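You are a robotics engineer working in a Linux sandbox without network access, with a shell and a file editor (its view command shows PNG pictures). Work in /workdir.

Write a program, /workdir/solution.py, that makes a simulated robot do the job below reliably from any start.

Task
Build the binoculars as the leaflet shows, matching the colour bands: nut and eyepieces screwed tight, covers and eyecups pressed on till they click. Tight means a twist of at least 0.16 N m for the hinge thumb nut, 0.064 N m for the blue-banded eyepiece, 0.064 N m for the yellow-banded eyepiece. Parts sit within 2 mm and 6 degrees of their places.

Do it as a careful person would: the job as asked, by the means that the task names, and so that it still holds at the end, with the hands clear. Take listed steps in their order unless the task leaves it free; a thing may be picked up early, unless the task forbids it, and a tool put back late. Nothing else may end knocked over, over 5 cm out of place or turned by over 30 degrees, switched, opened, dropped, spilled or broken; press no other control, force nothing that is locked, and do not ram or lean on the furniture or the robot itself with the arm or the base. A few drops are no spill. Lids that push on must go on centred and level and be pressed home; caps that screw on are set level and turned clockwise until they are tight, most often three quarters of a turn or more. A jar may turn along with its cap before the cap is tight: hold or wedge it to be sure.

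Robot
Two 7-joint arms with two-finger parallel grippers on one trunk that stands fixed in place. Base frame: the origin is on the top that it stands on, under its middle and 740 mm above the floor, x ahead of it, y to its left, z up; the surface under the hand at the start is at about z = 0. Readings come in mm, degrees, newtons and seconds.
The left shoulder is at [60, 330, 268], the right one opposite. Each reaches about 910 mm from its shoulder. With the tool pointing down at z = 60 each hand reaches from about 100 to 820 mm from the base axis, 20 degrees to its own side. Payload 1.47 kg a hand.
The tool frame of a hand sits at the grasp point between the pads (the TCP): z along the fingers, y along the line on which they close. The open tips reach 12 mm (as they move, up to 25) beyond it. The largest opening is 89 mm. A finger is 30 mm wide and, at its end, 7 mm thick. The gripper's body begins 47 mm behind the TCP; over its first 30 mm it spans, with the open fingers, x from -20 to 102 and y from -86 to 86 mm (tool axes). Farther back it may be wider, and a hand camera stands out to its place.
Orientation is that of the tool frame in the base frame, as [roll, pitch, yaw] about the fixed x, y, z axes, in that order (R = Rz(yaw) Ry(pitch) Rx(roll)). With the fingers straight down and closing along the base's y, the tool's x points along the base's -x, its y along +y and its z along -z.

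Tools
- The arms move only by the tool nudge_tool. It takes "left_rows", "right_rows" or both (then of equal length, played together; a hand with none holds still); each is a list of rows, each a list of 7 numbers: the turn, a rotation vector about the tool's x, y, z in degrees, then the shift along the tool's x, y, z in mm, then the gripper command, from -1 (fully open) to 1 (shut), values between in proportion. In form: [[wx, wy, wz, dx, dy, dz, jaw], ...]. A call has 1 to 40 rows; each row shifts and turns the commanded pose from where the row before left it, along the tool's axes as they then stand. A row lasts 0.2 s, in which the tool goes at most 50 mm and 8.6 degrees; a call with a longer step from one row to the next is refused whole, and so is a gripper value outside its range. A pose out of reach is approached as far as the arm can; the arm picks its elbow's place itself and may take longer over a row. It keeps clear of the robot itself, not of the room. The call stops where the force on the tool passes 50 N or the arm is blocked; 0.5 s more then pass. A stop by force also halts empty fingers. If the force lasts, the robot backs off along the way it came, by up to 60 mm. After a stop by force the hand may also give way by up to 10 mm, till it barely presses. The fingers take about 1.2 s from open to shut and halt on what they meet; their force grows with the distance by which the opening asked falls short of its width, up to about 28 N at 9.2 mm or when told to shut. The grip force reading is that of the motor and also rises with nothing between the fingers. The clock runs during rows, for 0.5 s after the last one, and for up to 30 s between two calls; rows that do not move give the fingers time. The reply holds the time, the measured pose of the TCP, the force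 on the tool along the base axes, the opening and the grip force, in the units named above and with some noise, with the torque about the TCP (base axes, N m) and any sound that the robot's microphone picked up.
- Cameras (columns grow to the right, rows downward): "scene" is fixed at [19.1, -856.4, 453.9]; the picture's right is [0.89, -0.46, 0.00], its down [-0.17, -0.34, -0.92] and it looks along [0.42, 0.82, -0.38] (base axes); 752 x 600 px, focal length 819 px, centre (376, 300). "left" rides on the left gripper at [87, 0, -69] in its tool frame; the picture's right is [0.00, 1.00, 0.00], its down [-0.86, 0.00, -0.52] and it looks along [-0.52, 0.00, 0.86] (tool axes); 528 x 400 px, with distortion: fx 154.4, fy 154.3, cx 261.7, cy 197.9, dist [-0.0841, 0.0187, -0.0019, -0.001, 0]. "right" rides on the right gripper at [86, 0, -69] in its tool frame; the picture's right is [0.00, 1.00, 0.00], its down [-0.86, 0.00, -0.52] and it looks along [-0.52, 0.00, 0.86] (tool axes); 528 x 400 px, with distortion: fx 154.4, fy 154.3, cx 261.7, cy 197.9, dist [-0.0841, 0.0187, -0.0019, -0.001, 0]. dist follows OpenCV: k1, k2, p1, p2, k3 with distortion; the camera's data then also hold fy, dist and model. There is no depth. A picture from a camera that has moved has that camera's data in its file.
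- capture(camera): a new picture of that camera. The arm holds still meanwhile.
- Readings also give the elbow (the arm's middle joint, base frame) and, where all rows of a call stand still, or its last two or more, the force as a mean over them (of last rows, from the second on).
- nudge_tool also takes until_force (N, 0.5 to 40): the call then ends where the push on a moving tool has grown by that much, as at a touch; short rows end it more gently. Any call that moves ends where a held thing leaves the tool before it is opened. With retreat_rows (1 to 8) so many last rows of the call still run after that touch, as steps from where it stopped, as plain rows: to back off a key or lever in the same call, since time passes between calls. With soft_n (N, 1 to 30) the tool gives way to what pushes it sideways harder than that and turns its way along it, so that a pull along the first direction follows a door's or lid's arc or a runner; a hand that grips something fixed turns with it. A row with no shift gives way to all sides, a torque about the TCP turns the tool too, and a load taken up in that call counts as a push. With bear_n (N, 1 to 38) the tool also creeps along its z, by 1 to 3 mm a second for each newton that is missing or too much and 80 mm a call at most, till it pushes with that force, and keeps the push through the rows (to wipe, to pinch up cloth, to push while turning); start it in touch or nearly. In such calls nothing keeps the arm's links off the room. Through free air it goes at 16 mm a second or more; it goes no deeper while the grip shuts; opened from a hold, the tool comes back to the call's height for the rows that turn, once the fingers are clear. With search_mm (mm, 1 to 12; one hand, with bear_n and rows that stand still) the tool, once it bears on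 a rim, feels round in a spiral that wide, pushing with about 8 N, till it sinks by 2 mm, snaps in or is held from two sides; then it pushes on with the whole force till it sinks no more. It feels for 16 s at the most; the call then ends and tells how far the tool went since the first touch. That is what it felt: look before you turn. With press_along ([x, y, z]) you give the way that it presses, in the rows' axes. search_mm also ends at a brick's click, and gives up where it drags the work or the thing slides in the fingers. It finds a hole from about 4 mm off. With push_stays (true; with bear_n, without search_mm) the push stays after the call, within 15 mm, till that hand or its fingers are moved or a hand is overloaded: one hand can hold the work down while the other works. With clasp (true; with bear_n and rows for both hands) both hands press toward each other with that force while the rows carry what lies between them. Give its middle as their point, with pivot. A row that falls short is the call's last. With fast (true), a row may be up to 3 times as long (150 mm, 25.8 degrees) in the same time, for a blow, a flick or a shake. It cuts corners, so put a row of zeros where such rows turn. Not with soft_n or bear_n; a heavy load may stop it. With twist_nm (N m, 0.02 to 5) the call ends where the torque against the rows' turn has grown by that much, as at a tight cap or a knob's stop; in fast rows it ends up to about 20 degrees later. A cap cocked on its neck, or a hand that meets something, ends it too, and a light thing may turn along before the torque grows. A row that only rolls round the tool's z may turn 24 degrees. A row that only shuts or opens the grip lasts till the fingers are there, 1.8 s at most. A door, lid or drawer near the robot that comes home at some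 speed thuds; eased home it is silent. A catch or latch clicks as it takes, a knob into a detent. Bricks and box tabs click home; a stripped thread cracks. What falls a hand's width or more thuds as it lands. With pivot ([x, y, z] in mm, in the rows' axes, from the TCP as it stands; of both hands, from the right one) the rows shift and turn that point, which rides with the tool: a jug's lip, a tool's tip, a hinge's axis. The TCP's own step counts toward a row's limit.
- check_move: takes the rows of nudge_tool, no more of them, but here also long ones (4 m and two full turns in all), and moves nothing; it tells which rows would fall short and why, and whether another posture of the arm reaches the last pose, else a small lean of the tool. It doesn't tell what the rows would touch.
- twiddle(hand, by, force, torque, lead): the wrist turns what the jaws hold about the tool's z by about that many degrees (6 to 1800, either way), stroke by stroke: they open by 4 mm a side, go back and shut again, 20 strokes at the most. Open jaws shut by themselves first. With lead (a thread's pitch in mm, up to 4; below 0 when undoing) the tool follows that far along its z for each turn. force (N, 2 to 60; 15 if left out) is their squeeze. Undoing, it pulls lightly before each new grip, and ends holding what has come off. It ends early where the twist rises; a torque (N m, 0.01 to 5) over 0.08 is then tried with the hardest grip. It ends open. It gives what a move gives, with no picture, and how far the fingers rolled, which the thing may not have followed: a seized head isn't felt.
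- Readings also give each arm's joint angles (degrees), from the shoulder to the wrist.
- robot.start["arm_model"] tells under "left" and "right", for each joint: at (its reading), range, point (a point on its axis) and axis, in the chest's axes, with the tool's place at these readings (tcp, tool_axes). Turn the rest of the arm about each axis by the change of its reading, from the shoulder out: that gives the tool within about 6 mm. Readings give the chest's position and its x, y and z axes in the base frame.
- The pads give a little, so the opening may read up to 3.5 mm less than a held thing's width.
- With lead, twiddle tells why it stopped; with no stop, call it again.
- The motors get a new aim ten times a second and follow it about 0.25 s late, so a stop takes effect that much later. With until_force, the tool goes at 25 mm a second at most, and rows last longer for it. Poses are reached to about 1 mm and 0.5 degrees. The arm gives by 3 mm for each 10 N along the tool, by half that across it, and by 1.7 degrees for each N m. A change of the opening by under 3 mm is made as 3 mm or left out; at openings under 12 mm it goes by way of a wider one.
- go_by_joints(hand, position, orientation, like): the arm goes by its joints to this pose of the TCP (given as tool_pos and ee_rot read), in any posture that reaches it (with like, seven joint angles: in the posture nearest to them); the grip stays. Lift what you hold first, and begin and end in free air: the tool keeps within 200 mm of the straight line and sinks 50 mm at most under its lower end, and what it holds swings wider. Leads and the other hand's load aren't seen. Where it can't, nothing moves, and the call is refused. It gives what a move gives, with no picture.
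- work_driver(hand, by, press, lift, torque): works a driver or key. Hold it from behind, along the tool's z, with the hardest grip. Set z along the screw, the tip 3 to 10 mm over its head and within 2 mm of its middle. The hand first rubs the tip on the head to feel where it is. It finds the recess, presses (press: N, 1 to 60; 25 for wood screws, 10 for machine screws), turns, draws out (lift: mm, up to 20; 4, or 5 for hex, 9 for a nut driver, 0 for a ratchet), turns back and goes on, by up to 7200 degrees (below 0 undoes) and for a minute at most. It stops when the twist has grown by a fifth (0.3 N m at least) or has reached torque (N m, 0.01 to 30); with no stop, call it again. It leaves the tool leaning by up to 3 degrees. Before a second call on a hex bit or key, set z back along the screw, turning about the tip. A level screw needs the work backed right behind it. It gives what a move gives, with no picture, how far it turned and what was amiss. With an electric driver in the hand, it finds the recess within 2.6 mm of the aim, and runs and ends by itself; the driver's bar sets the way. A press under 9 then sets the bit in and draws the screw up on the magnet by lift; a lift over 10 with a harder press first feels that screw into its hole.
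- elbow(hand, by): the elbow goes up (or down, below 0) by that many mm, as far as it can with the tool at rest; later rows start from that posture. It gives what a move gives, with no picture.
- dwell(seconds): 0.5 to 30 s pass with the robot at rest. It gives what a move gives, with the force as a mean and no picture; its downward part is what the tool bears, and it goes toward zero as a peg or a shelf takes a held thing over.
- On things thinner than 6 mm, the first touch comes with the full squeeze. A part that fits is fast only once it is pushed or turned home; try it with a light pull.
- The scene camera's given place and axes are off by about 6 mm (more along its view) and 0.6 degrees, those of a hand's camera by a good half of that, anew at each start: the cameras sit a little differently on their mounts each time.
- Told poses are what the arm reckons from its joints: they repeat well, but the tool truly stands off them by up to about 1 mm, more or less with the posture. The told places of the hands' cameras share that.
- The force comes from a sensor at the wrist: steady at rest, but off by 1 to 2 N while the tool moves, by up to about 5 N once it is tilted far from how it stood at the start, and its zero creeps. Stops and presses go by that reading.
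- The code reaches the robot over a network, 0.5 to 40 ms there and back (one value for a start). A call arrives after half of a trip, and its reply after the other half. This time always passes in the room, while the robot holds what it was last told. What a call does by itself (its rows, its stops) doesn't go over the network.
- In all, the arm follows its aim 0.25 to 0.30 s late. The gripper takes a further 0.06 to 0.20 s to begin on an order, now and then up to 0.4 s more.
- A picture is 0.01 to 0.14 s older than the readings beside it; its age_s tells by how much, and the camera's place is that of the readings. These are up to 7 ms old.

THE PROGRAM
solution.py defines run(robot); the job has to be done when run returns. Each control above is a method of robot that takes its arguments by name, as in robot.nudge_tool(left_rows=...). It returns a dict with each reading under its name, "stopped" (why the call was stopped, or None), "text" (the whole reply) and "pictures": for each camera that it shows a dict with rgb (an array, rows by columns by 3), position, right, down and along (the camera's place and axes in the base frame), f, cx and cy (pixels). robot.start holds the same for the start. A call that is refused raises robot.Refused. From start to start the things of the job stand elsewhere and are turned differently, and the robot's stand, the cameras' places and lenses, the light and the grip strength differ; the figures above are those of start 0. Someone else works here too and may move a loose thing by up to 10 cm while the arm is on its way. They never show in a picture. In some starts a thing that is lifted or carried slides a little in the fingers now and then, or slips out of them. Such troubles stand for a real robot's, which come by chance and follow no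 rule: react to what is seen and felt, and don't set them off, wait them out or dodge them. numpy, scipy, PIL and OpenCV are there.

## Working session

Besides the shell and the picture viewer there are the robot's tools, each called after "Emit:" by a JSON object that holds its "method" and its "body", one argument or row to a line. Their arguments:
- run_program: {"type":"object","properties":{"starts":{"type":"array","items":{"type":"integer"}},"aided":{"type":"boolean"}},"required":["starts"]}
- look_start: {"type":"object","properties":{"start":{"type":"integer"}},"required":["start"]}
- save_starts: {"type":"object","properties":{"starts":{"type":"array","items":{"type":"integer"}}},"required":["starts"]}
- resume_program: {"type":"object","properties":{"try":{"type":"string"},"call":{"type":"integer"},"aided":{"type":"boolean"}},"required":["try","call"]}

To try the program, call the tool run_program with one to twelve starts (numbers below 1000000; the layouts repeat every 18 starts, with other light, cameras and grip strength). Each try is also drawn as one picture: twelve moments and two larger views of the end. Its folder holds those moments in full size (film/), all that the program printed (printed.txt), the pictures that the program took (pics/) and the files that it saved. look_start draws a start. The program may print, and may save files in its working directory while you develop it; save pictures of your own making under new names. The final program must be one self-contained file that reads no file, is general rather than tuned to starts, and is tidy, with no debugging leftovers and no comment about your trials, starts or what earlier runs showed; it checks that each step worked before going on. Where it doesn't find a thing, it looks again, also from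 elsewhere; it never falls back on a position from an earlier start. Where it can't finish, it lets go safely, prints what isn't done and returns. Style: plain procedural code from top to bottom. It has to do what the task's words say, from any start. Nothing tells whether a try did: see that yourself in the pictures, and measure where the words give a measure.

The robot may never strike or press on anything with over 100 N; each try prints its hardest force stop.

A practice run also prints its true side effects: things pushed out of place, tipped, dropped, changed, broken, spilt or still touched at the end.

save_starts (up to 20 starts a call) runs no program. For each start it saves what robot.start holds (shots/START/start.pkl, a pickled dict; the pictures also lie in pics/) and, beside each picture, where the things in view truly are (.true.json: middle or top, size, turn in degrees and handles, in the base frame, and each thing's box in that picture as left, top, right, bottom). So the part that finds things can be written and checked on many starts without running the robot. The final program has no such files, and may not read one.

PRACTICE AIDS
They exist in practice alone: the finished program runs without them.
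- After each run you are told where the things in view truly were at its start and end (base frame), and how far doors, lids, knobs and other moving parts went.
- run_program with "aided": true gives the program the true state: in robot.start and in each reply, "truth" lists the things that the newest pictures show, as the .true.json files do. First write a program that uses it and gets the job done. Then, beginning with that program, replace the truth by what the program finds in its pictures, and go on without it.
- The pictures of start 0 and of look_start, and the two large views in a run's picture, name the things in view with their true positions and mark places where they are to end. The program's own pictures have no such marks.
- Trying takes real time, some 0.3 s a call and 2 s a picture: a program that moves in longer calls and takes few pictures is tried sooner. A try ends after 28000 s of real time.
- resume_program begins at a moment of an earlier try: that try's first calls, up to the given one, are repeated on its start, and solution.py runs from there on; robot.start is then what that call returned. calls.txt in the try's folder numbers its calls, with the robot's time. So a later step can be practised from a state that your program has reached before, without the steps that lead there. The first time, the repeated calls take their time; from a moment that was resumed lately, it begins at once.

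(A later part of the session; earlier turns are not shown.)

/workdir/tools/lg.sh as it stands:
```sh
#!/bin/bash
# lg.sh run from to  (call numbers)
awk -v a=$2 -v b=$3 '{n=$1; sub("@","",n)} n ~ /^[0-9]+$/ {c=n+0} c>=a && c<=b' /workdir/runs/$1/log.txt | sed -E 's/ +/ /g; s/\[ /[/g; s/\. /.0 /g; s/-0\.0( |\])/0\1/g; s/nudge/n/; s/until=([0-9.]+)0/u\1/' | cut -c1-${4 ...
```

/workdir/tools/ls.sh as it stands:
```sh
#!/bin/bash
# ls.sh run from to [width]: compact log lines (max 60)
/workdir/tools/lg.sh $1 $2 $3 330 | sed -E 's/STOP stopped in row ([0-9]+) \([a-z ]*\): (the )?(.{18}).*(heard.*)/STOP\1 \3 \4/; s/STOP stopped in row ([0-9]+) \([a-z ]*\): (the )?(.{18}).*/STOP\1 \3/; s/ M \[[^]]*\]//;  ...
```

Emit:
{"method": "run_program", "body": {
  "starts": [528,529,530,531,532,533,534,535,536,537,538,539],
  "aided": false
}}

```text
start 528: the program ran to its end; ended at 1576 s after 819 calls; force stops 0; side effects: none; picture: runs/050_start528/film.png
truly, at the start (base frame, mm): hinge collar middle [408.0, 288.0, 7.0], turned -179.0 degrees; red hinge ring middle [455.0, -289.0, 5.0], turned -103.0 degrees; mounted prism middle [300.0, 325.0, 10.0], turned 154.0 degrees; bare prism middle [350.0, 247.0, 10.0], turned -68.0 degrees; dioptre ring middle [188.0, 60.0, 5.0], turned -89.0 degrees; mounted prism middle [373.0, -114.0, 10.0], turned -8.0 degrees; bare prism middle [276.0, -259.0, 10.0], turned -37.0 degrees; dioptre ring middle [391.0, -231.0, 5.0], turned 97.0 degrees; hinge thumb nut middle [425.0, -128.0, 7.0], turned 9.0 degrees; blue-banded prism cover middle [76.0, 176.0, 29.0], turned -98.0 degrees; blue-banded eyepiece middle [266.0, 196.0, 12.0], turned 86.0 degrees; rubber eyecup middle [377.0, 24.0, 9.0], turned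 -148.0 degrees; yellow-banded prism cover middle [193.0, -293.0, 29.0], turned 104.0 degrees; yellow-banded eyepiece middle [152.0, -65.0, 12.0], turned -119.0 degrees; rubber eyecup middle [84.0, -65.0, 9.0], turned -163.0 degrees; binocular leaflet middle [575.0, -17.0, 133.0], turned -84.0 degrees
truly, at the end (base frame, mm): hinge collar middle [266.0, -1.0, 79.0], turned 45.0 degrees; red hinge ring middle [266.0, -1.0, 91.0], turned -105.0 degrees; dioptre ring middle [255.0, -37.0, 134.0], turned -6.0 degrees; dioptre ring middle [255.0, 35.0, 134.0], turned -113.0 degrees; hinge thumb nut middle [266.0, -1.0, 103.0], turned 45.0 degrees; blue-banded prism cover middle [266.0, 45.0, 94.0], turned -90.0 degrees; blue-banded eyepiece middle [255.0, 35.0, 127.0], turned -160.0 degrees; rubber eyecup middle [255.0, -37.0, 149.0], turned -178.0 degrees; yellow-banded prism cover middle [266.0, -47.0, 94.0], turned -90.0 degrees; yellow-banded eyepiece middle [255.0, -37.0, 128.0], turned -64.0 degrees; rubber eyecup middle [255.0, 35.0, 149.0], turned 136.0 degrees; binocular body middle [266.0, -1.0, 57.0], turned -90.0 degrees; binocular leaflet middle [575.0, -17.0, 133.0], turned -84.0 degrees
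The bare prism had to be set down again.
The binoculars are built.

start 529: the program ran to its end; ended at 1643 s after 827 calls; force stops 0; side effects: none; picture: runs/050_start529/film.png
truly, at the start (base frame, mm): hinge collar middle [505.0, 273.0, 7.0], turned 122.0 degrees; red hinge ring middle [270.0, -156.0, 5.0], turned -97.0 degrees; mounted prism middle [283.0, 15.0, 10.0], turned 0.0 degrees; bare prism middle [96.0, 28.0, 10.0], turned 149.0 degrees; dioptre ring middle [282.0, 244.0, 5.0], turned 157.0 degrees; mounted prism middle [394.0, -344.0, 10.0], turned -176.0 degrees; bare prism middle [33.0, -168.0, 10.0], turned -109.0 degrees; dioptre ring middle [345.0, -150.0, 5.0], turned 83.0 degrees; hinge thumb nut middle [321.0, 139.0, 7.0], turned -63.0 degrees; blue-banded prism cover middle [201.0, 356.0, 29.0], turned -108.0 degrees; blue-banded eyepiece middle [163.0, 233.0, 12.0], turned 54.0 degrees; rubber eyecup middle [133.0, 159.0, 9.0], turned 153.0 degrees; yellow-banded prism cover middle [339.0, -242.0, 29.0], turned 108.0 degrees; yellow-banded eyepiece middle [119.0, -188.0, 12.0], turned -93.0 degrees; rubber eyecup middle [284.0, -339.0, 9.0], turned 41.0 degrees; binocular leaflet middle [520.0, -66.0, 133.0], turned -96.0 degrees
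truly, at the end (base frame, mm): red hinge ring middle [215.0, 0.0, 91.0], turned 7.0 degrees; dioptre ring middle [205.0, -36.0, 134.0], turned -158.0 degrees; dioptre ring middle [204.0, 35.0, 134.0], turned 53.0 degrees; hinge thumb nut middle [216.0, -1.0, 103.0], turned -165.0 degrees; blue-banded prism cover middle [216.0, 45.0, 94.0], turned -90.0 degrees; blue-banded eyepiece middle [205.0, 35.0, 128.0], turned -118.0 degrees; rubber eyecup middle [204.0, 35.0, 149.0], turned -146.0 degrees; yellow-banded prism cover middle [216.0, -47.0, 94.0], turned -90.0 degrees; yellow-banded eyepiece middle [205.0, -37.0, 128.0], turned -113.0 degrees; rubber eyecup middle [205.0, -37.0, 149.0], turned 23.0 degrees; binocular body middle [216.0, -1.0, 57.0], turned -90.0 degrees; binocular leaflet middle [520.0, -66.0, 133.0], turned -96.0 degrees
The binoculars are built.

start 530: the program ran to its end; ended at 2521 s after 1250 calls; force stops 0; side effects: none; picture: runs/050_start530/film.png
truly, at the start (base frame, mm): hinge collar middle [241.0, 367.0, 7.0], turned 144.0 degrees; red hinge ring middle [228.0, -17.0, 5.0], turned -30.0 degrees; mounted prism middle [113.0, 17.0, 10.0], turned 27.0 degrees; bare prism middle [121.0, 166.0, 10.0], turned -69.0 degrees; dioptre ring middle [311.0, 278.0, 5.0], turned -80.0 degrees; mounted prism middle [304.0, 106.0, 10.0], turned 13.0 degrees; bare prism middle [351.0, 197.0, 10.0], turned -46.0 degrees; dioptre ring middle [335.0, -171.0, 5.0], turned -19.0 degrees; hinge thumb nut middle [282.0, -240.0, 7.0], turned -151.0 degrees; blue-banded prism cover middle [206.0, 471.0, 29.0], turned 151.0 degrees; blue-banded eyepiece middle [284.0, 12.0, 12.0], turned -74.0 degrees; rubber eyecup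 middle [120.0, 81.0, 9.0], turned -80.0 degrees; yellow-banded prism cover middle [138.0, -167.0, 29.0], turned -15.0 degrees; yellow-banded eyepiece middle [292.0, -82.0, 12.0], turned 119.0 degrees; rubber eyecup middle [258.0, -178.0, 9.0], turned -108.0 degrees; binocular leaflet middle [506.0, 33.0, 133.0], turned -93.0 degrees
truly, at the end (base frame, mm): red hinge ring middle [215.0, 100.0, 91.0], turned 149.0 degrees; dioptre ring middle [205.0, 64.0, 134.0], turned 10.0 degrees; dioptre ring middle [205.0, 136.0, 134.0], turned -79.0 degrees; hinge thumb nut middle [215.0, 100.0, 103.0], turned -139.0 degrees; blue-banded prism cover middle [215.0, 146.0, 94.0], turned -90.0 degrees; blue-banded eyepiece middle [204.0, 136.0, 128.0], turned -158.0 degrees; rubber eyecup middle [204.0, 64.0, 149.0], turned 45.0 degrees; yellow-banded prism cover middle [215.0, 54.0, 94.0], turned -90.0 degrees; yellow-banded eyepiece middle [204.0, 64.0, 128.0], turned -170.0 degrees; rubber eyecup middle [204.0, 136.0, 149.0], turned 147.0 degrees; binocular body middle [215.0, 100.0, 57.0], turned -90.0 degrees; binocular leaflet middle [506.0, 33.0, 133.0], turned -93.0 degrees
The collar got out of the fingers.
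The collar got out of the fingers.
The collar got out of the fingers.
The mounted prism wasn't where it had been seen.
The blue cover got out of the fingers.
The blue cover couldn't be taken.
The binoculars are built.

start 531: the program ran to its end; ended at 1543 s after 799 calls; force stops 0; side effects: none; picture: runs/050_start531/film.png
truly, at the start (base frame, mm): hinge collar middle [397.0, -233.0, 7.0], turned 164.0 degrees; red hinge ring middle [195.0, -330.0, 5.0], turned -76.0 degrees; mounted prism middle [311.0, 97.0, 10.0], turned -167.0 degrees; bare prism middle [226.0, 92.0, 10.0], turned 89.0 degrees; dioptre ring middle [409.0, 165.0, 5.0], turned -35.0 degrees; mounted prism middle [179.0, -100.0, 10.0], turned -138.0 degrees; bare prism middle [110.0, -47.0, 10.0], turned -157.0 degrees; dioptre ring middle [490.0, -46.0, 5.0], turned -75.0 degrees; hinge thumb nut middle [251.0, -139.0, 7.0], turned 136.0 degrees; blue-banded prism cover middle [188.0, 274.0, 29.0], turned -149.0 degrees; blue-banded eyepiece middle [134.0, 131.0, 12.0], turned 170.0 degrees; rubber eyecup middle [473.0, 53.0, 9.0], turned 100.0 degrees; yellow-banded prism cover middle [482.0, -293.0, 29.0], turned 124.0 degrees; yellow-banded eyepiece middle [206.0, -234.0, 12.0], turned 31.0 degrees; rubber eyecup middle [407.0, -98.0, 9.0], turned -70.0 degrees; binocular body middle [316.0, -50.0, 57.0], turned -90.0 degrees
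truly, at the end (base frame, mm): red hinge ring middle [317.0, -50.0, 91.0], turned 164.0 degrees; dioptre ring middle [306.0, -14.0, 134.0], turned 39.0 degrees; dioptre ring middle [305.0, -86.0, 134.0], turned -165.0 degrees; hinge thumb nut middle [316.0, -50.0, 103.0], turned 44.0 degrees; blue-banded prism cover middle [316.0, -4.0, 94.0], turned -90.0 degrees; blue-banded eyepiece middle [305.0, -14.0, 128.0], turned 38.0 degrees; rubber eyecup middle [305.0, -14.0, 149.0], turned 163.0 degrees; yellow-banded prism cover middle [316.0, -96.0, 94.0], turned -90.0 degrees; yellow-banded eyepiece middle [305.0, -86.0, 128.0], turned 149.0 degrees; rubber eyecup middle [305.0, -86.0, 149.0], turned 66.0 degrees; binocular body middle [316.0, -50.0, 57.0], turned -90.0 degrees; binocular leaflet middle [639.0, -17.0, 133.0], turned -91.0 degrees
The blue cover couldn't be taken.
The binoculars are built.

start 532: the program ran to its end; ended at 1582 s after 809 calls; force stops 0; side effects: none; picture: runs/050_start532/film.png
truly, at the start (base frame, mm): hinge collar middle [355.0, 222.0, 7.0], turned 87.0 degrees; red hinge ring middle [397.0, -86.0, 5.0], turned -21.0 degrees; mounted prism middle [106.0, 55.0, 10.0], turned -98.0 degrees; bare prism middle [394.0, 314.0, 10.0], turned -155.0 degrees; dioptre ring middle [180.0, 250.0, 5.0], turned 123.0 degrees; mounted prism middle [277.0, -208.0, 10.0], turned -49.0 degrees; bare prism middle [493.0, -209.0, 10.0], turned 93.0 degrees; dioptre ring middle [247.0, -92.0, 5.0], turned 20.0 degrees; hinge thumb nut middle [135.0, -162.0, 7.0], turned -7.0 degrees; blue-banded prism cover middle [277.0, 114.0, 29.0], turned 100.0 degrees; blue-banded eyepiece middle [469.0, -89.0, 12.0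], turned -20.0 degrees; rubber eyecup middle [472.0, -33.0, 9.0], turned -92.0 degrees; yellow-banded prism cover middle [395.0, -275.0, 29.0], turned 3.0 degrees; yellow-banded eyepiece middle [358.0, 75.0, 12.0], turned 147.0 degrees; rubber eyecup middle [427.0, 74.0, 9.0], turned -95.0 degrees; binocular body middle [316.0, -50.0, 57.0], turned -90.0 degrees
truly, at the end (base frame, mm): red hinge ring middle [316.0, -51.0, 91.0], turned -115.0 degrees; dioptre ring middle [305.0, -15.0, 134.0], turned 123.0 degrees; dioptre ring middle [305.0, -86.0, 134.0], turned 110.0 degrees; hinge thumb nut middle [316.0, -50.0, 103.0], turned -57.0 degrees; blue-banded prism cover middle [316.0, -4.0, 94.0], turned -90.0 degrees; blue-banded eyepiece middle [305.0, -14.0, 128.0], turned -72.0 degrees; rubber eyecup middle [305.0, -86.0, 149.0], turned -120.0 degrees; yellow-banded prism cover middle [316.0, -96.0, 94.0], turned -90.0 degrees; yellow-banded eyepiece middle [305.0, -86.0, 127.0], turned -109.0 degrees; rubber eyecup middle [305.0, -14.0, 149.0], turned 132.0 degrees; binocular body middle [316.0, -50.0, 57.0], turned -90.0 degrees; binocular leaflet middle [635.0, -120.0, 133.0], turned -92.0 degrees
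The dioptre ring couldn't be taken.
The binoculars are built.

start 533: the program ran to its end; ended at 1840 s after 1057 calls; force stops 0; side effects: none; picture: runs/050_start533/film.png
truly, at the start (base frame, mm): hinge collar middle [339.0, 98.0, 7.0], turned 178.0 degrees; red hinge ring middle [231.0, -319.0, 5.0], turned 1.0 degrees; mounted prism middle [254.0, 182.0, 10.0], turned -36.0 degrees; bare prism middle [48.0, 103.0, 10.0], turned 39.0 degrees; dioptre ring middle [317.0, 330.0, 5.0], turned 166.0 degrees; mounted prism middle [151.0, -51.0, 10.0], turned 74.0 degrees; bare prism middle [229.0, -457.0, 10.0], turned -47.0 degrees; dioptre ring middle [365.0, -415.0, 5.0], turned 144.0 degrees; hinge thumb nut middle [428.0, -90.0, 7.0], turned 127.0 degrees; blue-banded prism cover middle [448.0, 250.0, 29.0], turned 141.0 degrees; blue-banded eyepiece middle [167.0, 12.0, 12.0], turned -54.0 degrees; rubber eyecup middle [235.0, 82.0, 9.0], turned 172.0 degrees; yellow-banded prism cover middle [329.0, -234.0, 29.0], turned 72.0 degrees; yellow-banded eyepiece middle [342.0, 20.0, 12.0], turned 113.0 degrees; rubber eyecup middle [114.0, -131.0, 9.0], turned 178.0 degrees; binocular leaflet middle [584.0, -75.0, 133.0], turned -94.0 degrees
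truly, at the end (base frame, mm): red hinge ring middle [266.0, -50.0, 91.0], turned 63.0 degrees; dioptre ring middle [257.0, -87.0, 134.0], turned 32.0 degrees; dioptre ring middle [256.0, -14.0, 134.0], turned -64.0 degrees; hinge thumb nut middle [267.0, -50.0, 103.0], turned 85.0 degrees; blue-banded prism cover middle [267.0, -4.0, 94.0], turned -90.0 degrees; blue-banded eyepiece middle [256.0, -14.0, 127.0], turned -57.0 degrees; rubber eyecup middle [256.0, -86.0, 148.0], turned -14.0 degrees; yellow-banded prism cover middle [267.0, -96.0, 94.0], turned -90.0 degrees; yellow-banded eyepiece middle [256.0, -86.0, 127.0], turned 106.0 degrees; rubber eyecup middle [256.0, -14.0, 149.0], turned 164.0 degrees; ribbed grip ring middle [305.0, -990.0, 13.0], turned -90.0 degrees
Not done: a cover or an eyecup not heard to click

start 534: the program ran to its end; ended at 1578 s after 807 calls; force stops 0; side effects: none; picture: runs/050_start534/film.png
truly, at the start (base frame, mm): hinge collar middle [467.0, 139.0, 7.0], turned 158.0 degrees; red hinge ring middle [447.0, -157.0, 5.0], turned 110.0 degrees; mounted prism middle [309.0, 291.0, 10.0], turned 89.0 degrees; bare prism middle [189.0, 261.0, 10.0], turned 160.0 degrees; dioptre ring middle [192.0, 162.0, 5.0], turned 144.0 degrees; mounted prism middle [121.0, 68.0, 10.0], turned 84.0 degrees; bare prism middle [372.0, -55.0, 10.0], turned -77.0 degrees; dioptre ring middle [114.0, -59.0, 5.0], turned -81.0 degrees; hinge thumb nut middle [398.0, 82.0, 7.0], turned -118.0 degrees; blue-banded prism cover middle [341.0, 478.0, 29.0], turned 103.0 degrees; blue-banded eyepiece middle [487.0, 489.0, 12.0], turned 157.0 degrees; rubber eyecup middle [462.0, 264.0, 9.0], turned -2.0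 degrees; yellow-banded prism cover middle [180.0, -201.0, 29.0], turned -1.0 degrees; yellow-banded eyepiece middle [501.0, -77.0, 12.0], turned 105.0 degrees; rubber eyecup middle [299.0, -90.0, 9.0], turned 150.0 degrees; binocular body middle [316.0, 150.0, 57.0], turned -90.0 degrees
truly, at the end (base frame, mm): red hinge ring middle [316.0, 150.0, 91.0], turned -164.0 degrees; dioptre ring middle [305.0, 186.0, 134.0], turned 159.0 degrees; dioptre ring middle [305.0, 114.0, 134.0], turned 37.0 degrees; hinge thumb nut middle [316.0, 150.0, 103.0], turned 142.0 degrees; blue-banded prism cover middle [316.0, 196.0, 94.0], turned -90.0 degrees; blue-banded eyepiece middle [305.0, 186.0, 128.0], turned -167.0 degrees; rubber eyecup middle [305.0, 114.0, 149.0], turned -122.0 degrees; yellow-banded prism cover middle [317.0, 104.0, 94.0], turned -90.0 degrees; yellow-banded eyepiece middle [305.0, 114.0, 128.0], turned -86.0 degrees; rubber eyecup middle [305.0, 186.0, 149.0], turned -167.0 degrees; binocular body middle [316.0, 150.0, 57.0], turned -90.0 degrees; binocular leaflet middle [629.0, 182.0, 133.0], turned -86.0 degrees
The nut couldn't be taken.
The binoculars are built.

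start 535: the program ran to its end; ended at 1420 s after 737 calls; force stops 0; side effects: none; picture: runs/050_start535/film.png
truly, at the start (base frame, mm): hinge collar middle [505.0, 243.0, 7.0], turned -115.0 degrees; red hinge ring middle [473.0, 198.0, 5.0], turned 173.0 degrees; mounted prism middle [368.0, 176.0, 10.0], turned 95.0 degrees; bare prism middle [202.0, 162.0, 10.0], turned -153.0 degrees; dioptre ring middle [286.0, 171.0, 5.0], turned -118.0 degrees; mounted prism middle [219.0, 59.0, 10.0], turned -4.0 degrees; bare prism middle [383.0, -175.0, 10.0], turned -79.0 degrees; dioptre ring middle [240.0, -48.0, 5.0], turned -43.0 degrees; hinge thumb nut middle [214.0, -133.0, 7.0], turned 114.0 degrees; blue-banded prism cover middle [432.0, 82.0, 29.0], turned 64.0 degrees; blue-banded eyepiece middle [581.0, 266.0, 12.0], turned -9.0 degrees; rubber eyecup middle [258.0, 370.0, 9.0], turned 155.0 degrees; yellow-banded prism cover middle [461.0, -235.0, 29.0], turned -2.0 degrees; yellow-banded eyepiece middle [454.0, -52.0, 12.0], turned 96.0 degrees; rubber eyecup middle [95.0, -123.0, 9.0], turned 28.0 degrees; binocular body middle [316.0, 50.0, 57.0], turned -90.0 degrees
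truly, at the end (base frame, mm): red hinge ring middle [316.0, 50.0, 91.0], turned -11.0 degrees; dioptre ring middle [305.0, 15.0, 134.0], turned 161.0 degrees; dioptre ring middle [306.0, 87.0, 134.0], turned -118.0 degrees; hinge thumb nut middle [316.0, 51.0, 103.0], turned -157.0 degrees; blue-banded prism cover middle [317.0, 97.0, 94.0], turned -90.0 degrees; blue-banded eyepiece middle [305.0, 87.0, 128.0], turned 162.0 degrees; rubber eyecup middle [305.0, 15.0, 149.0], turned -23.0 degrees; yellow-banded prism cover middle [316.0, 5.0, 94.0], turned -90.0 degrees; yellow-banded eyepiece middle [305.0, 15.0, 128.0], turned -74.0 degrees; rubber eyecup middle [305.0, 87.0, 149.0], turned -91.0 degrees; binocular body middle [316.0, 51.0, 57.0], turned -91.0 degrees; binocular leaflet middle [646.0, 17.0, 133.0], turned -91.0 degrees
The binoculars are built.

start 536: the program ran to its end; ended at 2068 s after 989 calls; force stops 0; side effects: none; picture: runs/050_start536/film.png
truly, at the start (base frame, mm): hinge collar middle [391.0, 148.0, 7.0], turned -24.0 degrees; red hinge ring middle [403.0, -181.0, 5.0], turned 150.0 degrees; mounted prism middle [301.0, 224.0, 10.0], turned -94.0 degrees; bare prism middle [344.0, 329.0, 10.0], turned 34.0 degrees; dioptre ring middle [196.0, 56.0, 5.0], turned 152.0 degrees; mounted prism middle [391.0, 39.0, 10.0], turned 173.0 degrees; bare prism middle [374.0, 98.0, 10.0], turned -82.0 degrees; dioptre ring middle [534.0, -214.0, 5.0], turned 179.0 degrees; hinge thumb nut middle [467.0, -96.0, 7.0], turned 168.0 degrees; blue-banded prism cover middle [256.0, 411.0, 29.0], turned -49.0 degrees; blue-banded eyepiece middle [460.0, 235.0, 12.0], turned 75.0 degrees; rubber eyecup middle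 [149.0, 168.0, 9.0], turned -43.0 degrees; yellow-banded prism cover middle [206.0, -36.0, 29.0], turned -51.0 degrees; yellow-banded eyepiece middle [385.0, -67.0, 12.0], turned 147.0 degrees; rubber eyecup middle [455.0, 125.0, 9.0], turned 51.0 degrees; binocular leaflet middle [620.0, 35.0, 133.0], turned -87.0 degrees
truly, at the end (base frame, mm): red hinge ring middle [317.0, 50.0, 91.0], turned -124.0 degrees; dioptre ring middle [306.0, 86.0, 134.0], turned 168.0 degrees; dioptre ring middle [305.0, 14.0, 134.0], turned 179.0 degrees; hinge thumb nut middle [316.0, 50.0, 103.0], turned -143.0 degrees; blue-banded prism cover middle [317.0, 96.0, 94.0], turned -90.0 degrees; blue-banded eyepiece middle [306.0, 86.0, 127.0], turned 49.0 degrees; rubber eyecup middle [305.0, 14.0, 149.0], turned -136.0 degrees; yellow-banded prism cover middle [316.0, 4.0, 94.0], turned -90.0 degrees; yellow-banded eyepiece middle [305.0, 14.0, 127.0], turned -143.0 degrees; rubber eyecup middle [306.0, 86.0, 149.0], turned -80.0 degrees; binocular body middle [316.0, 50.0, 57.0], turned -90.0 degrees; binocular leaflet middle [620.0, 35.0, 133.0], turned -87.0 degrees
The collar couldn't be taken.
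The mounted prism got out of the fingers.
The mounted prism got out of the fingers.
The mounted prism couldn't be taken.
The binoculars are built.

start 537: the program ran to its end; ended at 1601 s after 826 calls; force stops 0; side effects: none; picture: runs/050_start537/film.png
truly, at the start (base frame, mm): hinge collar middle [240.0, 219.0, 7.0], turned -105.0 degrees; red hinge ring middle [120.0, 154.0, 5.0], turned 21.0 degrees; mounted prism middle [190.0, 62.0, 10.0], turned -37.0 degrees; bare prism middle [339.0, 93.0, 10.0], turned 34.0 degrees; dioptre ring middle [115.0, 254.0, 5.0], turned -51.0 degrees; mounted prism middle [103.0, -7.0, 10.0], turned -49.0 degrees; bare prism middle [298.0, -111.0, 10.0], turned 10.0 degrees; dioptre ring middle [380.0, -179.0, 5.0], turned 86.0 degrees; hinge thumb nut middle [163.0, -70.0, 7.0], turned 126.0 degrees; blue-banded prism cover middle [334.0, 382.0, 29.0], turned -68.0 degrees; blue-banded eyepiece middle [179.0, -14.0, 12.0], turned -36.0 degrees; rubber eyecup middle [343.0, 186.0, 9.0], turned 142.0 degrees; yellow-banded prism cover middle [376.0, -26.0, 29.0], turned 37.0 degrees; yellow-banded eyepiece middle [309.0, -175.0, 12.0], turned -31.0 degrees; rubber eyecup middle [410.0, 86.0, 9.0], turned -149.0 degrees; binocular leaflet middle [577.0, 111.0, 133.0], turned -84.0 degrees
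truly, at the end (base frame, mm): red hinge ring middle [266.0, 50.0, 91.0], turned 94.0 degrees; dioptre ring middle [254.0, 13.0, 134.0], turned 67.0 degrees; dioptre ring middle [255.0, 85.0, 134.0], turned -143.0 degrees; hinge thumb nut middle [266.0, 50.0, 103.0], turned 154.0 degrees; blue-banded prism cover middle [266.0, 96.0, 94.0], turned -90.0 degrees; blue-banded eyepiece middle [255.0, 86.0, 128.0], turned -79.0 degrees; rubber eyecup middle [255.0, 14.0, 149.0], turned 129.0 degrees; yellow-banded prism cover middle [266.0, 4.0, 94.0], turned -90.0 degrees; yellow-banded eyepiece middle [255.0, 14.0, 128.0], turned 158.0 degrees; rubber eyecup middle [255.0, 86.0, 149.0], turned -165.0 degrees; binocular body middle [266.0, 50.0, 57.0], turned -90.0 degrees; binocular leaflet middle [577.0, 111.0, 133.0], turned -84.0 degrees
The dioptre ring couldn't be taken.
The binoculars are built.

start 538: the program ran to its end; ended at 1891 s after 956 calls; force stops 0; side effects: none; picture: runs/050_start538/film.png
truly, at the start (base frame, mm): hinge collar middle [171.0, 252.0, 7.0], turned 169.0 degrees; red hinge ring middle [326.0, 270.0, 5.0], turned 132.0 degrees; mounted prism middle [409.0, 55.0, 10.0], turned -140.0 degrees; bare prism middle [240.0, 230.0, 10.0], turned -2.0 degrees; dioptre ring middle [143.0, 44.0, 5.0], turned -125.0 degrees; mounted prism middle [309.0, -119.0, 10.0], turned 3.0 degrees; bare prism middle [365.0, 123.0, 10.0], turned -148.0 degrees; dioptre ring middle [263.0, -17.0, 5.0], turned 121.0 degrees; hinge thumb nut middle [96.0, -114.0, 7.0], turned -95.0 degrees; blue-banded prism cover middle [99.0, 209.0, 29.0], turned 176.0 degrees; blue-banded eyepiece middle [185.0, 367.0, 12.0], turned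 -61.0 degrees; rubber eyecup middle [379.0, 339.0, 9.0], turned -52.0 degrees; yellow-banded prism cover middle [202.0, -279.0, 29.0], turned 78.0 degrees; yellow-banded eyepiece middle [368.0, -1.0, 12.0], turned 169.0 degrees; rubber eyecup middle [401.0, -162.0, 9.0], turned 106.0 degrees; binocular leaflet middle [585.0, 97.0, 133.0], turned -94.0 degrees
truly, at the end (base frame, mm): red hinge ring middle [265.0, 101.0, 91.0], turned -171.0 degrees; dioptre ring middle [254.0, 136.0, 134.0], turned -124.0 degrees; dioptre ring middle [254.0, 64.0, 134.0], turned 122.0 degrees; hinge thumb nut middle [265.0, 100.0, 103.0], turned -18.0 degrees; blue-banded prism cover middle [265.0, 146.0, 94.0], turned -90.0 degrees; blue-banded eyepiece middle [254.0, 136.0, 127.0], turned 178.0 degrees; rubber eyecup middle [254.0, 64.0, 149.0], turned -51.0 degrees; yellow-banded prism cover middle [265.0, 54.0, 94.0], turned -90.0 degrees; yellow-banded eyepiece middle [254.0, 64.0, 128.0], turned 156.0 degrees; rubber eyecup middle [254.0, 136.0, 149.0], turned 47.0 degrees; binocular body middle [265.0, 100.0, 57.0], turned -90.0 degrees; binocular leaflet middle [585.0, 97.0, 133.0], turned -94.0 degrees
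The mounted prism had to be set down again.
The yellow cover wasn't where it had been seen.
The dioptre ring couldn't be taken.
The dioptre ring couldn't be taken.
The binoculars are built.

start 539: the program ran to its end; ended at 1327 s after 709 calls; force stops 0; side effects: none; picture: runs/050_start539/film.png
truly, at the start (base frame, mm): hinge collar middle [260.0, -54.0, 7.0], turned -160.0 degrees; red hinge ring middle [349.0, 187.0, 5.0], turned 149.0 degrees; mounted prism middle [173.0, -13.0, 10.0], turned -12.0 degrees; bare prism middle [412.0, 164.0, 10.0], turned 62.0 degrees; dioptre ring middle [425.0, -50.0, 5.0], turned 116.0 degrees; mounted prism middle [279.0, -117.0, 10.0], turned 161.0 degrees; bare prism middle [446.0, -195.0, 10.0], turned 106.0 degrees; dioptre ring middle [464.0, -312.0, 5.0], turned 124.0 degrees; hinge thumb nut middle [472.0, 22.0, 7.0], turned -45.0 degrees; blue-banded prism cover middle [553.0, 347.0, 29.0], turned -129.0 degrees; blue-banded eyepiece middle [248.0, 210.0, 12.0], turned 147.0 degrees; rubber eyecup middle [403.0, 397.0, 9.0], turned -133.0 degrees; yellow-banded prism cover middle [315.0, -331.0, 29.0], turned -90.0 degrees; yellow-banded eyepiece middle [200.0, 65.0, 12.0], turned -41.0 degrees; rubber eyecup middle [414.0, 91.0, 9.0], turned -52.0 degrees; binocular body middle [316.0, 50.0, 57.0], turned -90.0 degrees
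truly, at the end (base frame, mm): hinge collar middle [317.0, 50.0, 79.0], turned 80.0 degrees; red hinge ring middle [316.0, 50.0, 91.0], turned 162.0 degrees; dioptre ring middle [305.0, 14.0, 134.0], turned -4.0 degrees; dioptre ring middle [305.0, 86.0, 134.0], turned 124.0 degrees; hinge thumb nut middle [316.0, 50.0, 103.0], turned -24.0 degrees; blue-banded prism cover middle [317.0, 96.0, 94.0], turned -91.0 degrees; blue-banded eyepiece middle [305.0, 86.0, 128.0], turned 159.0 degrees; rubber eyecup middle [305.0, 86.0, 149.0], turned 63.0 degrees; yellow-banded prism cover middle [316.0, 4.0, 94.0], turned -91.0 degrees; yellow-banded eyepiece middle [305.0, 14.0, 128.0], turned -84.0 degrees; rubber eyecup middle [305.0, 14.0, 149.0], turned -14.0 degrees; binocular body middle [316.0, 50.0, 57.0], turned -91.0 degrees; binocular leaflet middle [637.0, -12.0, 133.0], turned -94.0 degrees
The binoculars are built.
```

```bash
cd /workdir && cat src/*.py | cmp - solution.py
python3 - <<'EOF'
L=[l.split() for l in open('runs/050_start533/calls.txt')]
s=''; 
for l in L[380:]:
    c={'nudge_tool':'.','capture':'C','check_move':'k','go_by_joints':'J'}[l[3]]
    if int(l[0])%50==0: s+=f'\n{l[0]} {float(l[1]):.0f}s '
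    s+=c
print(s)
EOF
grep -h -o "heard:.*" runs/04[2-69]_start*/log.txt | cut -c1-50 | sort | uniq -c | sort -rn | head; grep -l "heard.*pop" runs/04[2-69]_start*/log.txt; grep -c HEARD runs/04[2-69]_start*/log.txt | grep -v ":0"; ls runs/050_start533/film
```

```text
k..C..C...k......k.
400 812s JJk..C..C...k................k....k.Jk..C..C...k..
450 906s ....k.Jk..C..C...k...........................k....
500 1013s k.Jk..C..C...k......k.JJk..C..C...k......k.JJk..C.
550 1112s .C...k.............................k....k.Jk..C..C
600 1207s ...k.......k....k..C..C...k......................k
650 1292s ....k.JJk..C..C...k......................k........
700 1374s ......k.JJk..C..C...k......k..C..C...k............
750 1455s .k....................k.................k.........
800 1514s ................k..................k..............
850 1577s ....k.........................k...................
900 1638s k..................k..................k...........
950 1697s .......k..................k.................k.JJ.k
1000 1766s ..................k..................k............
1050 1825s .....k.J
    117 heard: snap
      2 heard: pop
      1 heard: snap, snap
runs/046_start397/log.txt
runs/049_start527/log.txt
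00_0s.png
01_50s.png
02_119s.png
03_202s.png
04_287s.png
05_445s.png
06_631s.png
07_971s.png
08_1136s.png
09_1329s.png
10_1635s.png
11_1840s.png
```

View /workdir/runs/050_start533/film.png

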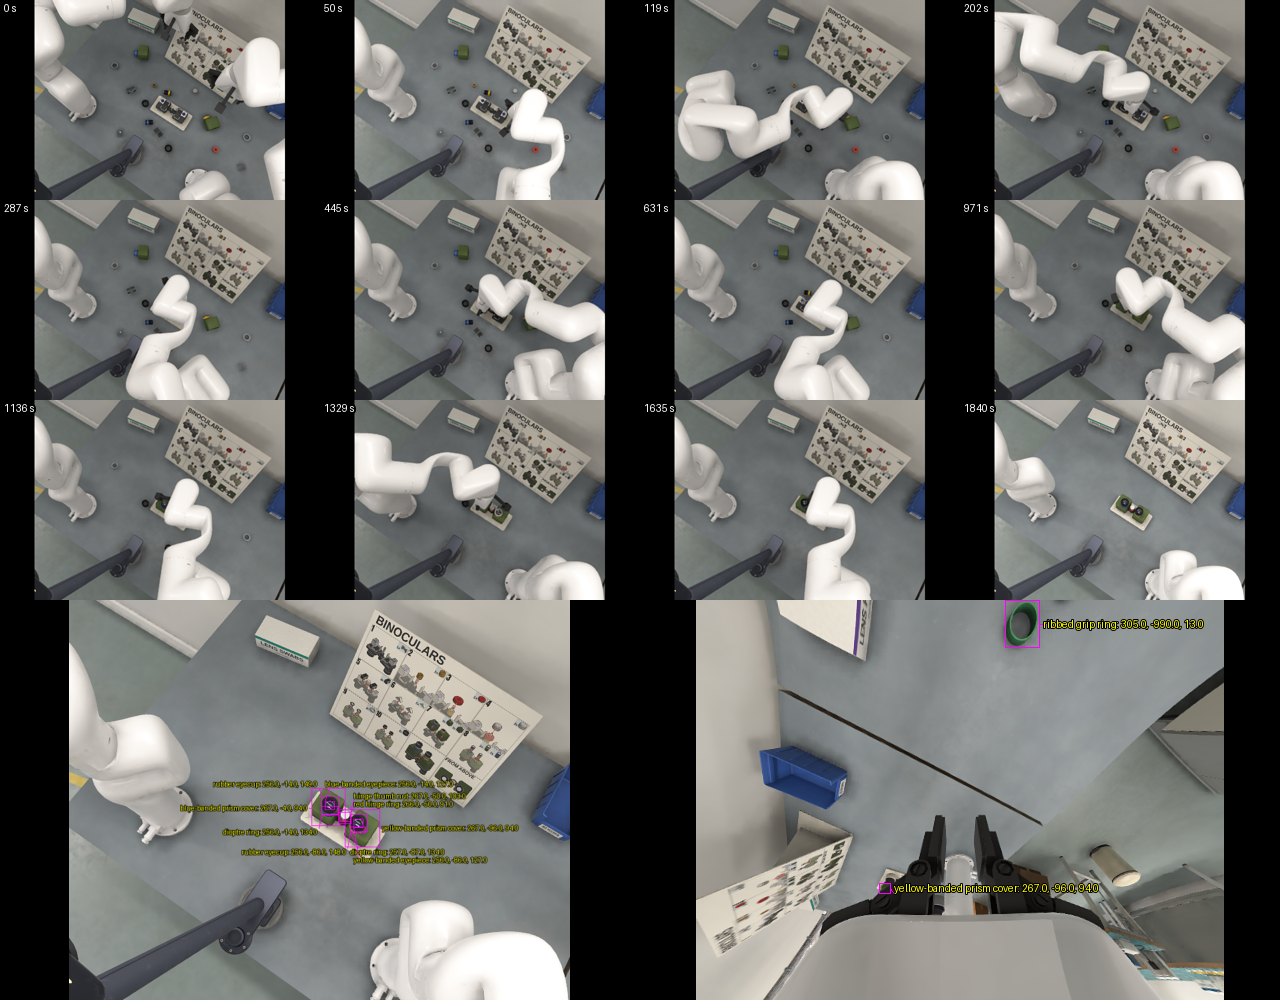

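```bash
cd /workdir && for r in 049_start527 046_start397; do echo "== $r"; grep -n "heard" runs/$r/log.txt | sed -E 's/ +/ /g' | cut -c1-170; done; n=$(grep "heard: pop" runs/049_start527/log.txt | awk '{print $1}'); tools/ls.sh 049_start527 $((n-9)) $((n+22)) 150 45; grep -h "heard.*pop" runs/03*_start*/log.txt | wc -l;  grep -H "heard.*pop" runs/03[6-9]_start*/log.txt runs/04[01]_start*/log.txt | sed -E 's/ +/ /g; s/ M \[[^]]*\]//' | cut -c1-190 | head
```

```text
== 049_start527
497: 439 825s l nudge2 [316.5 -55. 133.2] [41. -0. 0.] F [-0.3 0.5 3.7] M [0.01, -0.01, 0.0] gap 40.0 STOP stopped in row 2 (left hand): the held thing left the tool; the
580: 508 941s r nudge2 [ 316.3 -145.5 100.8] [89.8 -0.3 -0.1] F [-2.8 -5.8 17.8] M [-0.05, 0.11, -0.12] gap 59.1 heard: snap
899: 777 1383s l nudge2 [305.9 -64.4 183.5] [-90.2 0.3 0.3] F [-4.1 3.5 25. ] M [0.16, 0.24, 0.0] gap 24.9 heard: pop
900: 778 1384s l nudge2 [305.5 -63.9 182.6] [-90. 0.4 0.2] F [-3.9 3. 27.7] M [0.19, 0.4, -0.03] gap 24.9 heard: snap, snap
949: 819 1440s r nudge2 [ 305.8 -135.6 182.9] [-89.9 -0.1 0.1] F [-5.2 -1. 22.3] M [-0.03, 0.26, 0.01] gap 24.9 heard: snap
== 046_start397
655: 581 1121s l nudge2 [316.6 44.7 131.8] [40.8 0.2 0.1] F [-3. 2.5 15.8] M [0.22, 0.39, 0.05] gap 43.9 heard: snap
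732: 647 1229s r nudge2 [316.9 -44.6 132. ] [138.9 -0.3 0.4] F [-4.2 -7.2 25.7] M [-0.29, 0.27, 0.06] gap 44.6 heard: snap
1076: 939 1730s r nudge2 [306.4 36.6 182.5] [89.7 0.1 -0.1] F [-4.3 -4.7 21.9] M [-0.12, 0.16, 0.02] gap 23.8 heard: snap
1170: 1017 1846s r nudge2 [305. -36.2 182.9] [-89.8 -0. -0.3] F [-7.1 -2. 19.9] M [0.03, 0.07, 0.01] gap 16.8 heard: pop
1171: 1018 1848s r nudge2 [306.3 -36.6 182.2] [-89.9 -0.6 0.4] F [-2.9 -3.2 21.3] M [-0.01, -0.09, 0.02] gap 23.8 heard: snap
1452: 1272 2222s l nudge2 [305. -36. 182.2] [-89.9 0.1 -0.2] F [-4.2 4.8 23.9] M [0.1, 0.16, 0.03] gap 24.8 heard: snap
 768 1373s l n3 [304.5 -64.1 207.6] [-90.2 0 0 ] F [0.3 -0.2 -0.6] gap 23.5 
 769 1375s l n7 u4 [304.6 -64 189.1] [-90.2 0 0 ] F [0.2 -0.2 -0.1] gap 23.5 
 770 1377s l n12 u2.5 [305.1 -64.2 184 ] [-90.1 0 0 ] F [0.3 0.3 -0.1] gap 23.5 STOP8 force on the tool 
@770 1377s touch_top left eyecup [-11 36 141.] -> 0.10
 771 1378s l n2 [305.2 -64.3 183.9] [-90.2 0.1 0.1] F [0.1 -0.1 3.1] gap 23.5 
 772 1379s l n2 [305.4 -64.5 183.8] [-90.1 0 0.1] F [-1 2 8.3] gap 23.5 
 773 1380s l n2 [305.5 -64.6 183.7] [-90.1 0 0.1] F [-1.9 3.7 12.8] gap 24.1 
 774 1380s l n2 [305.5 -64.6 183.7] [-90.2 0.1 0.2] F [-2.2 3.6 16.3] gap 24.1 
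 775 1381s l n2 [305.8 -64.5 183.8] [-90.2 0.2 0.2] F [-3.4 2.9 19.7] gap 24.4 
 776 1382s l n2 [305.8 -64.4 183.7] [-90.2 0.4 0.2] F [-3.3 1.8 21 ] gap 24.4 
 777 1383s l n2 [305.9 -64.4 183.5] [-90.2 0.3 0.3] F [-4.1 3.5 25 ] gap 24.9 heard: pop
 778 1384s l n2 [305.5 -63.9 182.6] [-90 0.4 0.2] F [-3.9 3 27.7] gap 24.9 heard: snap, snap
 779 1386s l n8 [305.3 -63.9 182.8] [-89.8 0.1 0.1] F [0.4 0.1 3.5] gap 23.5 q [-1 3 60 123 -4 56 -29] 
@779 1386s push left [-11 36 141.] 40 3 -> None
 780 1387s l n4 [305 -62.8 204.9] [-89.7 0 0.1] F [0.3 -0.2 -0.6] gap 23.5 STOP3 held thing left th
 781 1389s l n5 [305.4 -64.1 228.2] [-89.7 0 0.1] F [0.4 -0.1 -0.9] gap 23.5 
@781 1389s press_home left eyecup [-11 36 141.] 3 -> 0.10
@781 1389s fit_held [-11 36 141.] 146 -> True
@781 1389s do_step eyecup [-11 36 141.] 146 -> True
 783 1396s l n29 [294.6 737 330 ] [59.9 0 0 ] F [0.2 -0.3 -0.6] gap 23.5 q [-59 -2 -2 102 0 80 0] 
 784 1397s l go_by0 [295.2 737.1 330.1] [59.8 0 0 ] F [0.2 0 -0.6] gap 23.5 q [-114 -3 53 102 2 80 -2] 
@785 1397s choose_grip eyecup [-11 -36 141.] [0] -> <right seat eyecup [387.1 -362.9] 0 spec[30 0 0 4 0] c0.4>
 786 1399s r n1 [294.6 -737 330.7] [-60.1 -0.1 -0.2] F [-0.1 -0.4 -0.1] gap 46.8 
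 787 1403s r n17 [386.9 -362.5 102.4] [29.7 -0.2 0.1] F [-0.3 -0.7 -0.1] gap 46.8 q [-49 -20 45 155 21 42 -51] 
 truth look_at rubber eyecup [387, -363, 9] 30 0 in tool [0.2 0.6 93.4]
@788 1403s look_at -> True
 looked <eyecup [386.7 -363.4] 0 fit0.99 sup0.75>
 789 1404s r n3 [386.3 -363.6 86.4] [30.3 -0.2 0.1] F [-0.2 -0.4 -0.2] gap 46.8 
 790 1406s r n3 u4 [386.6 -363.9 59.7] [30.2 -0.2 0.1] F [-0.3 -0.3 -0.3] gap 46.8 
 truth take rubber eyecup [387, -363, 9] 30 0 in tool [1 -0.5 50.7]
 measured <eyecup [386.7 -363.6] 0 fit0.99 sup0.73>
 792 1407s r n3 u4 [386.5 -362.9 47.8] [30.2 -0.2 0.1] F [-0.5 -0.5 -0.3] gap 46.8 
 793 1409s r n7 u4 [386.8 -363.4 28.9] [29.9 0.1 0.1] F [-0.2 -0.3 -0.2] gap 46.8 
 794 1410s r n1 [386.9 -363.4 29.1] [29.9 0.1 0.1] F [-0.3 -0.2 0.1] gap 27.7 
 truth seat_in_hand rubber eyecup [387, -363, 9] 30 0 in tool [0.3 -0.3 20.1]
@795 1410s take <right seat eyecup [386.7 -363.6] 0 spec[30 0 0 4 0] c0.4 held[-0.3 0.1 29.3]> -> True
 797 1412s r n3 [386.8 -363.2 44.2] [29.9 0.1 0 ] F [-0.2 -0.3 -0.5] gap 27.7 
 798 1417s r n21 [305.5 -135.7 189 ] [-90 0 0.1] F [0.1 -0.4 -0.2] gap 34.7 q [-35 -64 59 146 51 84 84] 
 truth feel_in rubber eyecup [305, -136, 169] -90 0 in tool [0.3 0.5 20 ]
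19
runs/036_start306/log.txt: 724 1332s r nudge2 [306.1 -84.7 183.2] [89.9 0.2 -0.3] F [-0.2 -0.8 16.7] gap 17.3 heard: pop, snap
runs/036_start314/log.txt: 761 1385s l nudge10 [ 178. -205.4 96.8] [-82.2 59.9 0.1] F [ 0.1 0.1 -0.3] gap 24.1 q [ 80 32 -7 144 -11 -56 5] STOP stopped in row 4 (left hand): the arm was bloc
runs/036_start320/log.txt: 893 1743s r nudge2 [305.8 14. 182.4] [-89.9 -0.3 0. ] F [-1.5 -3.8 20.3] gap 24.3 heard: snap, pop
runs/036_start323/log.txt: 557 1073s r nudge34 twist=0.05 [305.9 15.1 163.7] [-96.3 -0.2 -0.1] F [-1.1 -0.5 2.9] gap 23.6 heard: pop
runs/036_start323/log.txt: 725 1314s l nudge4 [308.3 102.3 161. ] [-138.9 -0.2 0. ] F [ 0.6 0.1 -0.4] gap 45.2 STOP stopped in row 4 (left hand): the held thing left the tool; the comman hea
runs/036_start323/log.txt: 753 1356s l nudge9 [305.9 79. 210.5] [-90.6 1.1 0.4] F [ -4.9 -11.4 14.9] gap 32.0 q [ 36 -23 9 142 4 59 -49] heard: pop, pop
runs/037_start334/log.txt: 765 1405s l nudge2 [305.8 -13.2 182.1] [-90.4 0.3 0. ] F [-6.8 1. 24.4] gap 25.2 heard: pop, snap
runs/039_start329/log.txt: 839 1508s l nudge2 [305.8 -65.3 183.6] [-90.1 -0. 0.1] F [-2.9 3.6 19.7] gap 24.9 heard: pop
runs/039_start345/log.txt: 948 1752s r nudge2 [305.6 13.5 182.1] [-89.9 -0.5 0. ] F [-4.7 -2.2 26.6] gap 24.8 heard: pop, snap
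runs/041_start371/log.txt: 995 2016s l nudge2 [254.6 -13.5 183.6] [-89.8 0.8 0. ] F [-2.3 2.7 25.6] gap 25.2 heard: pop
```

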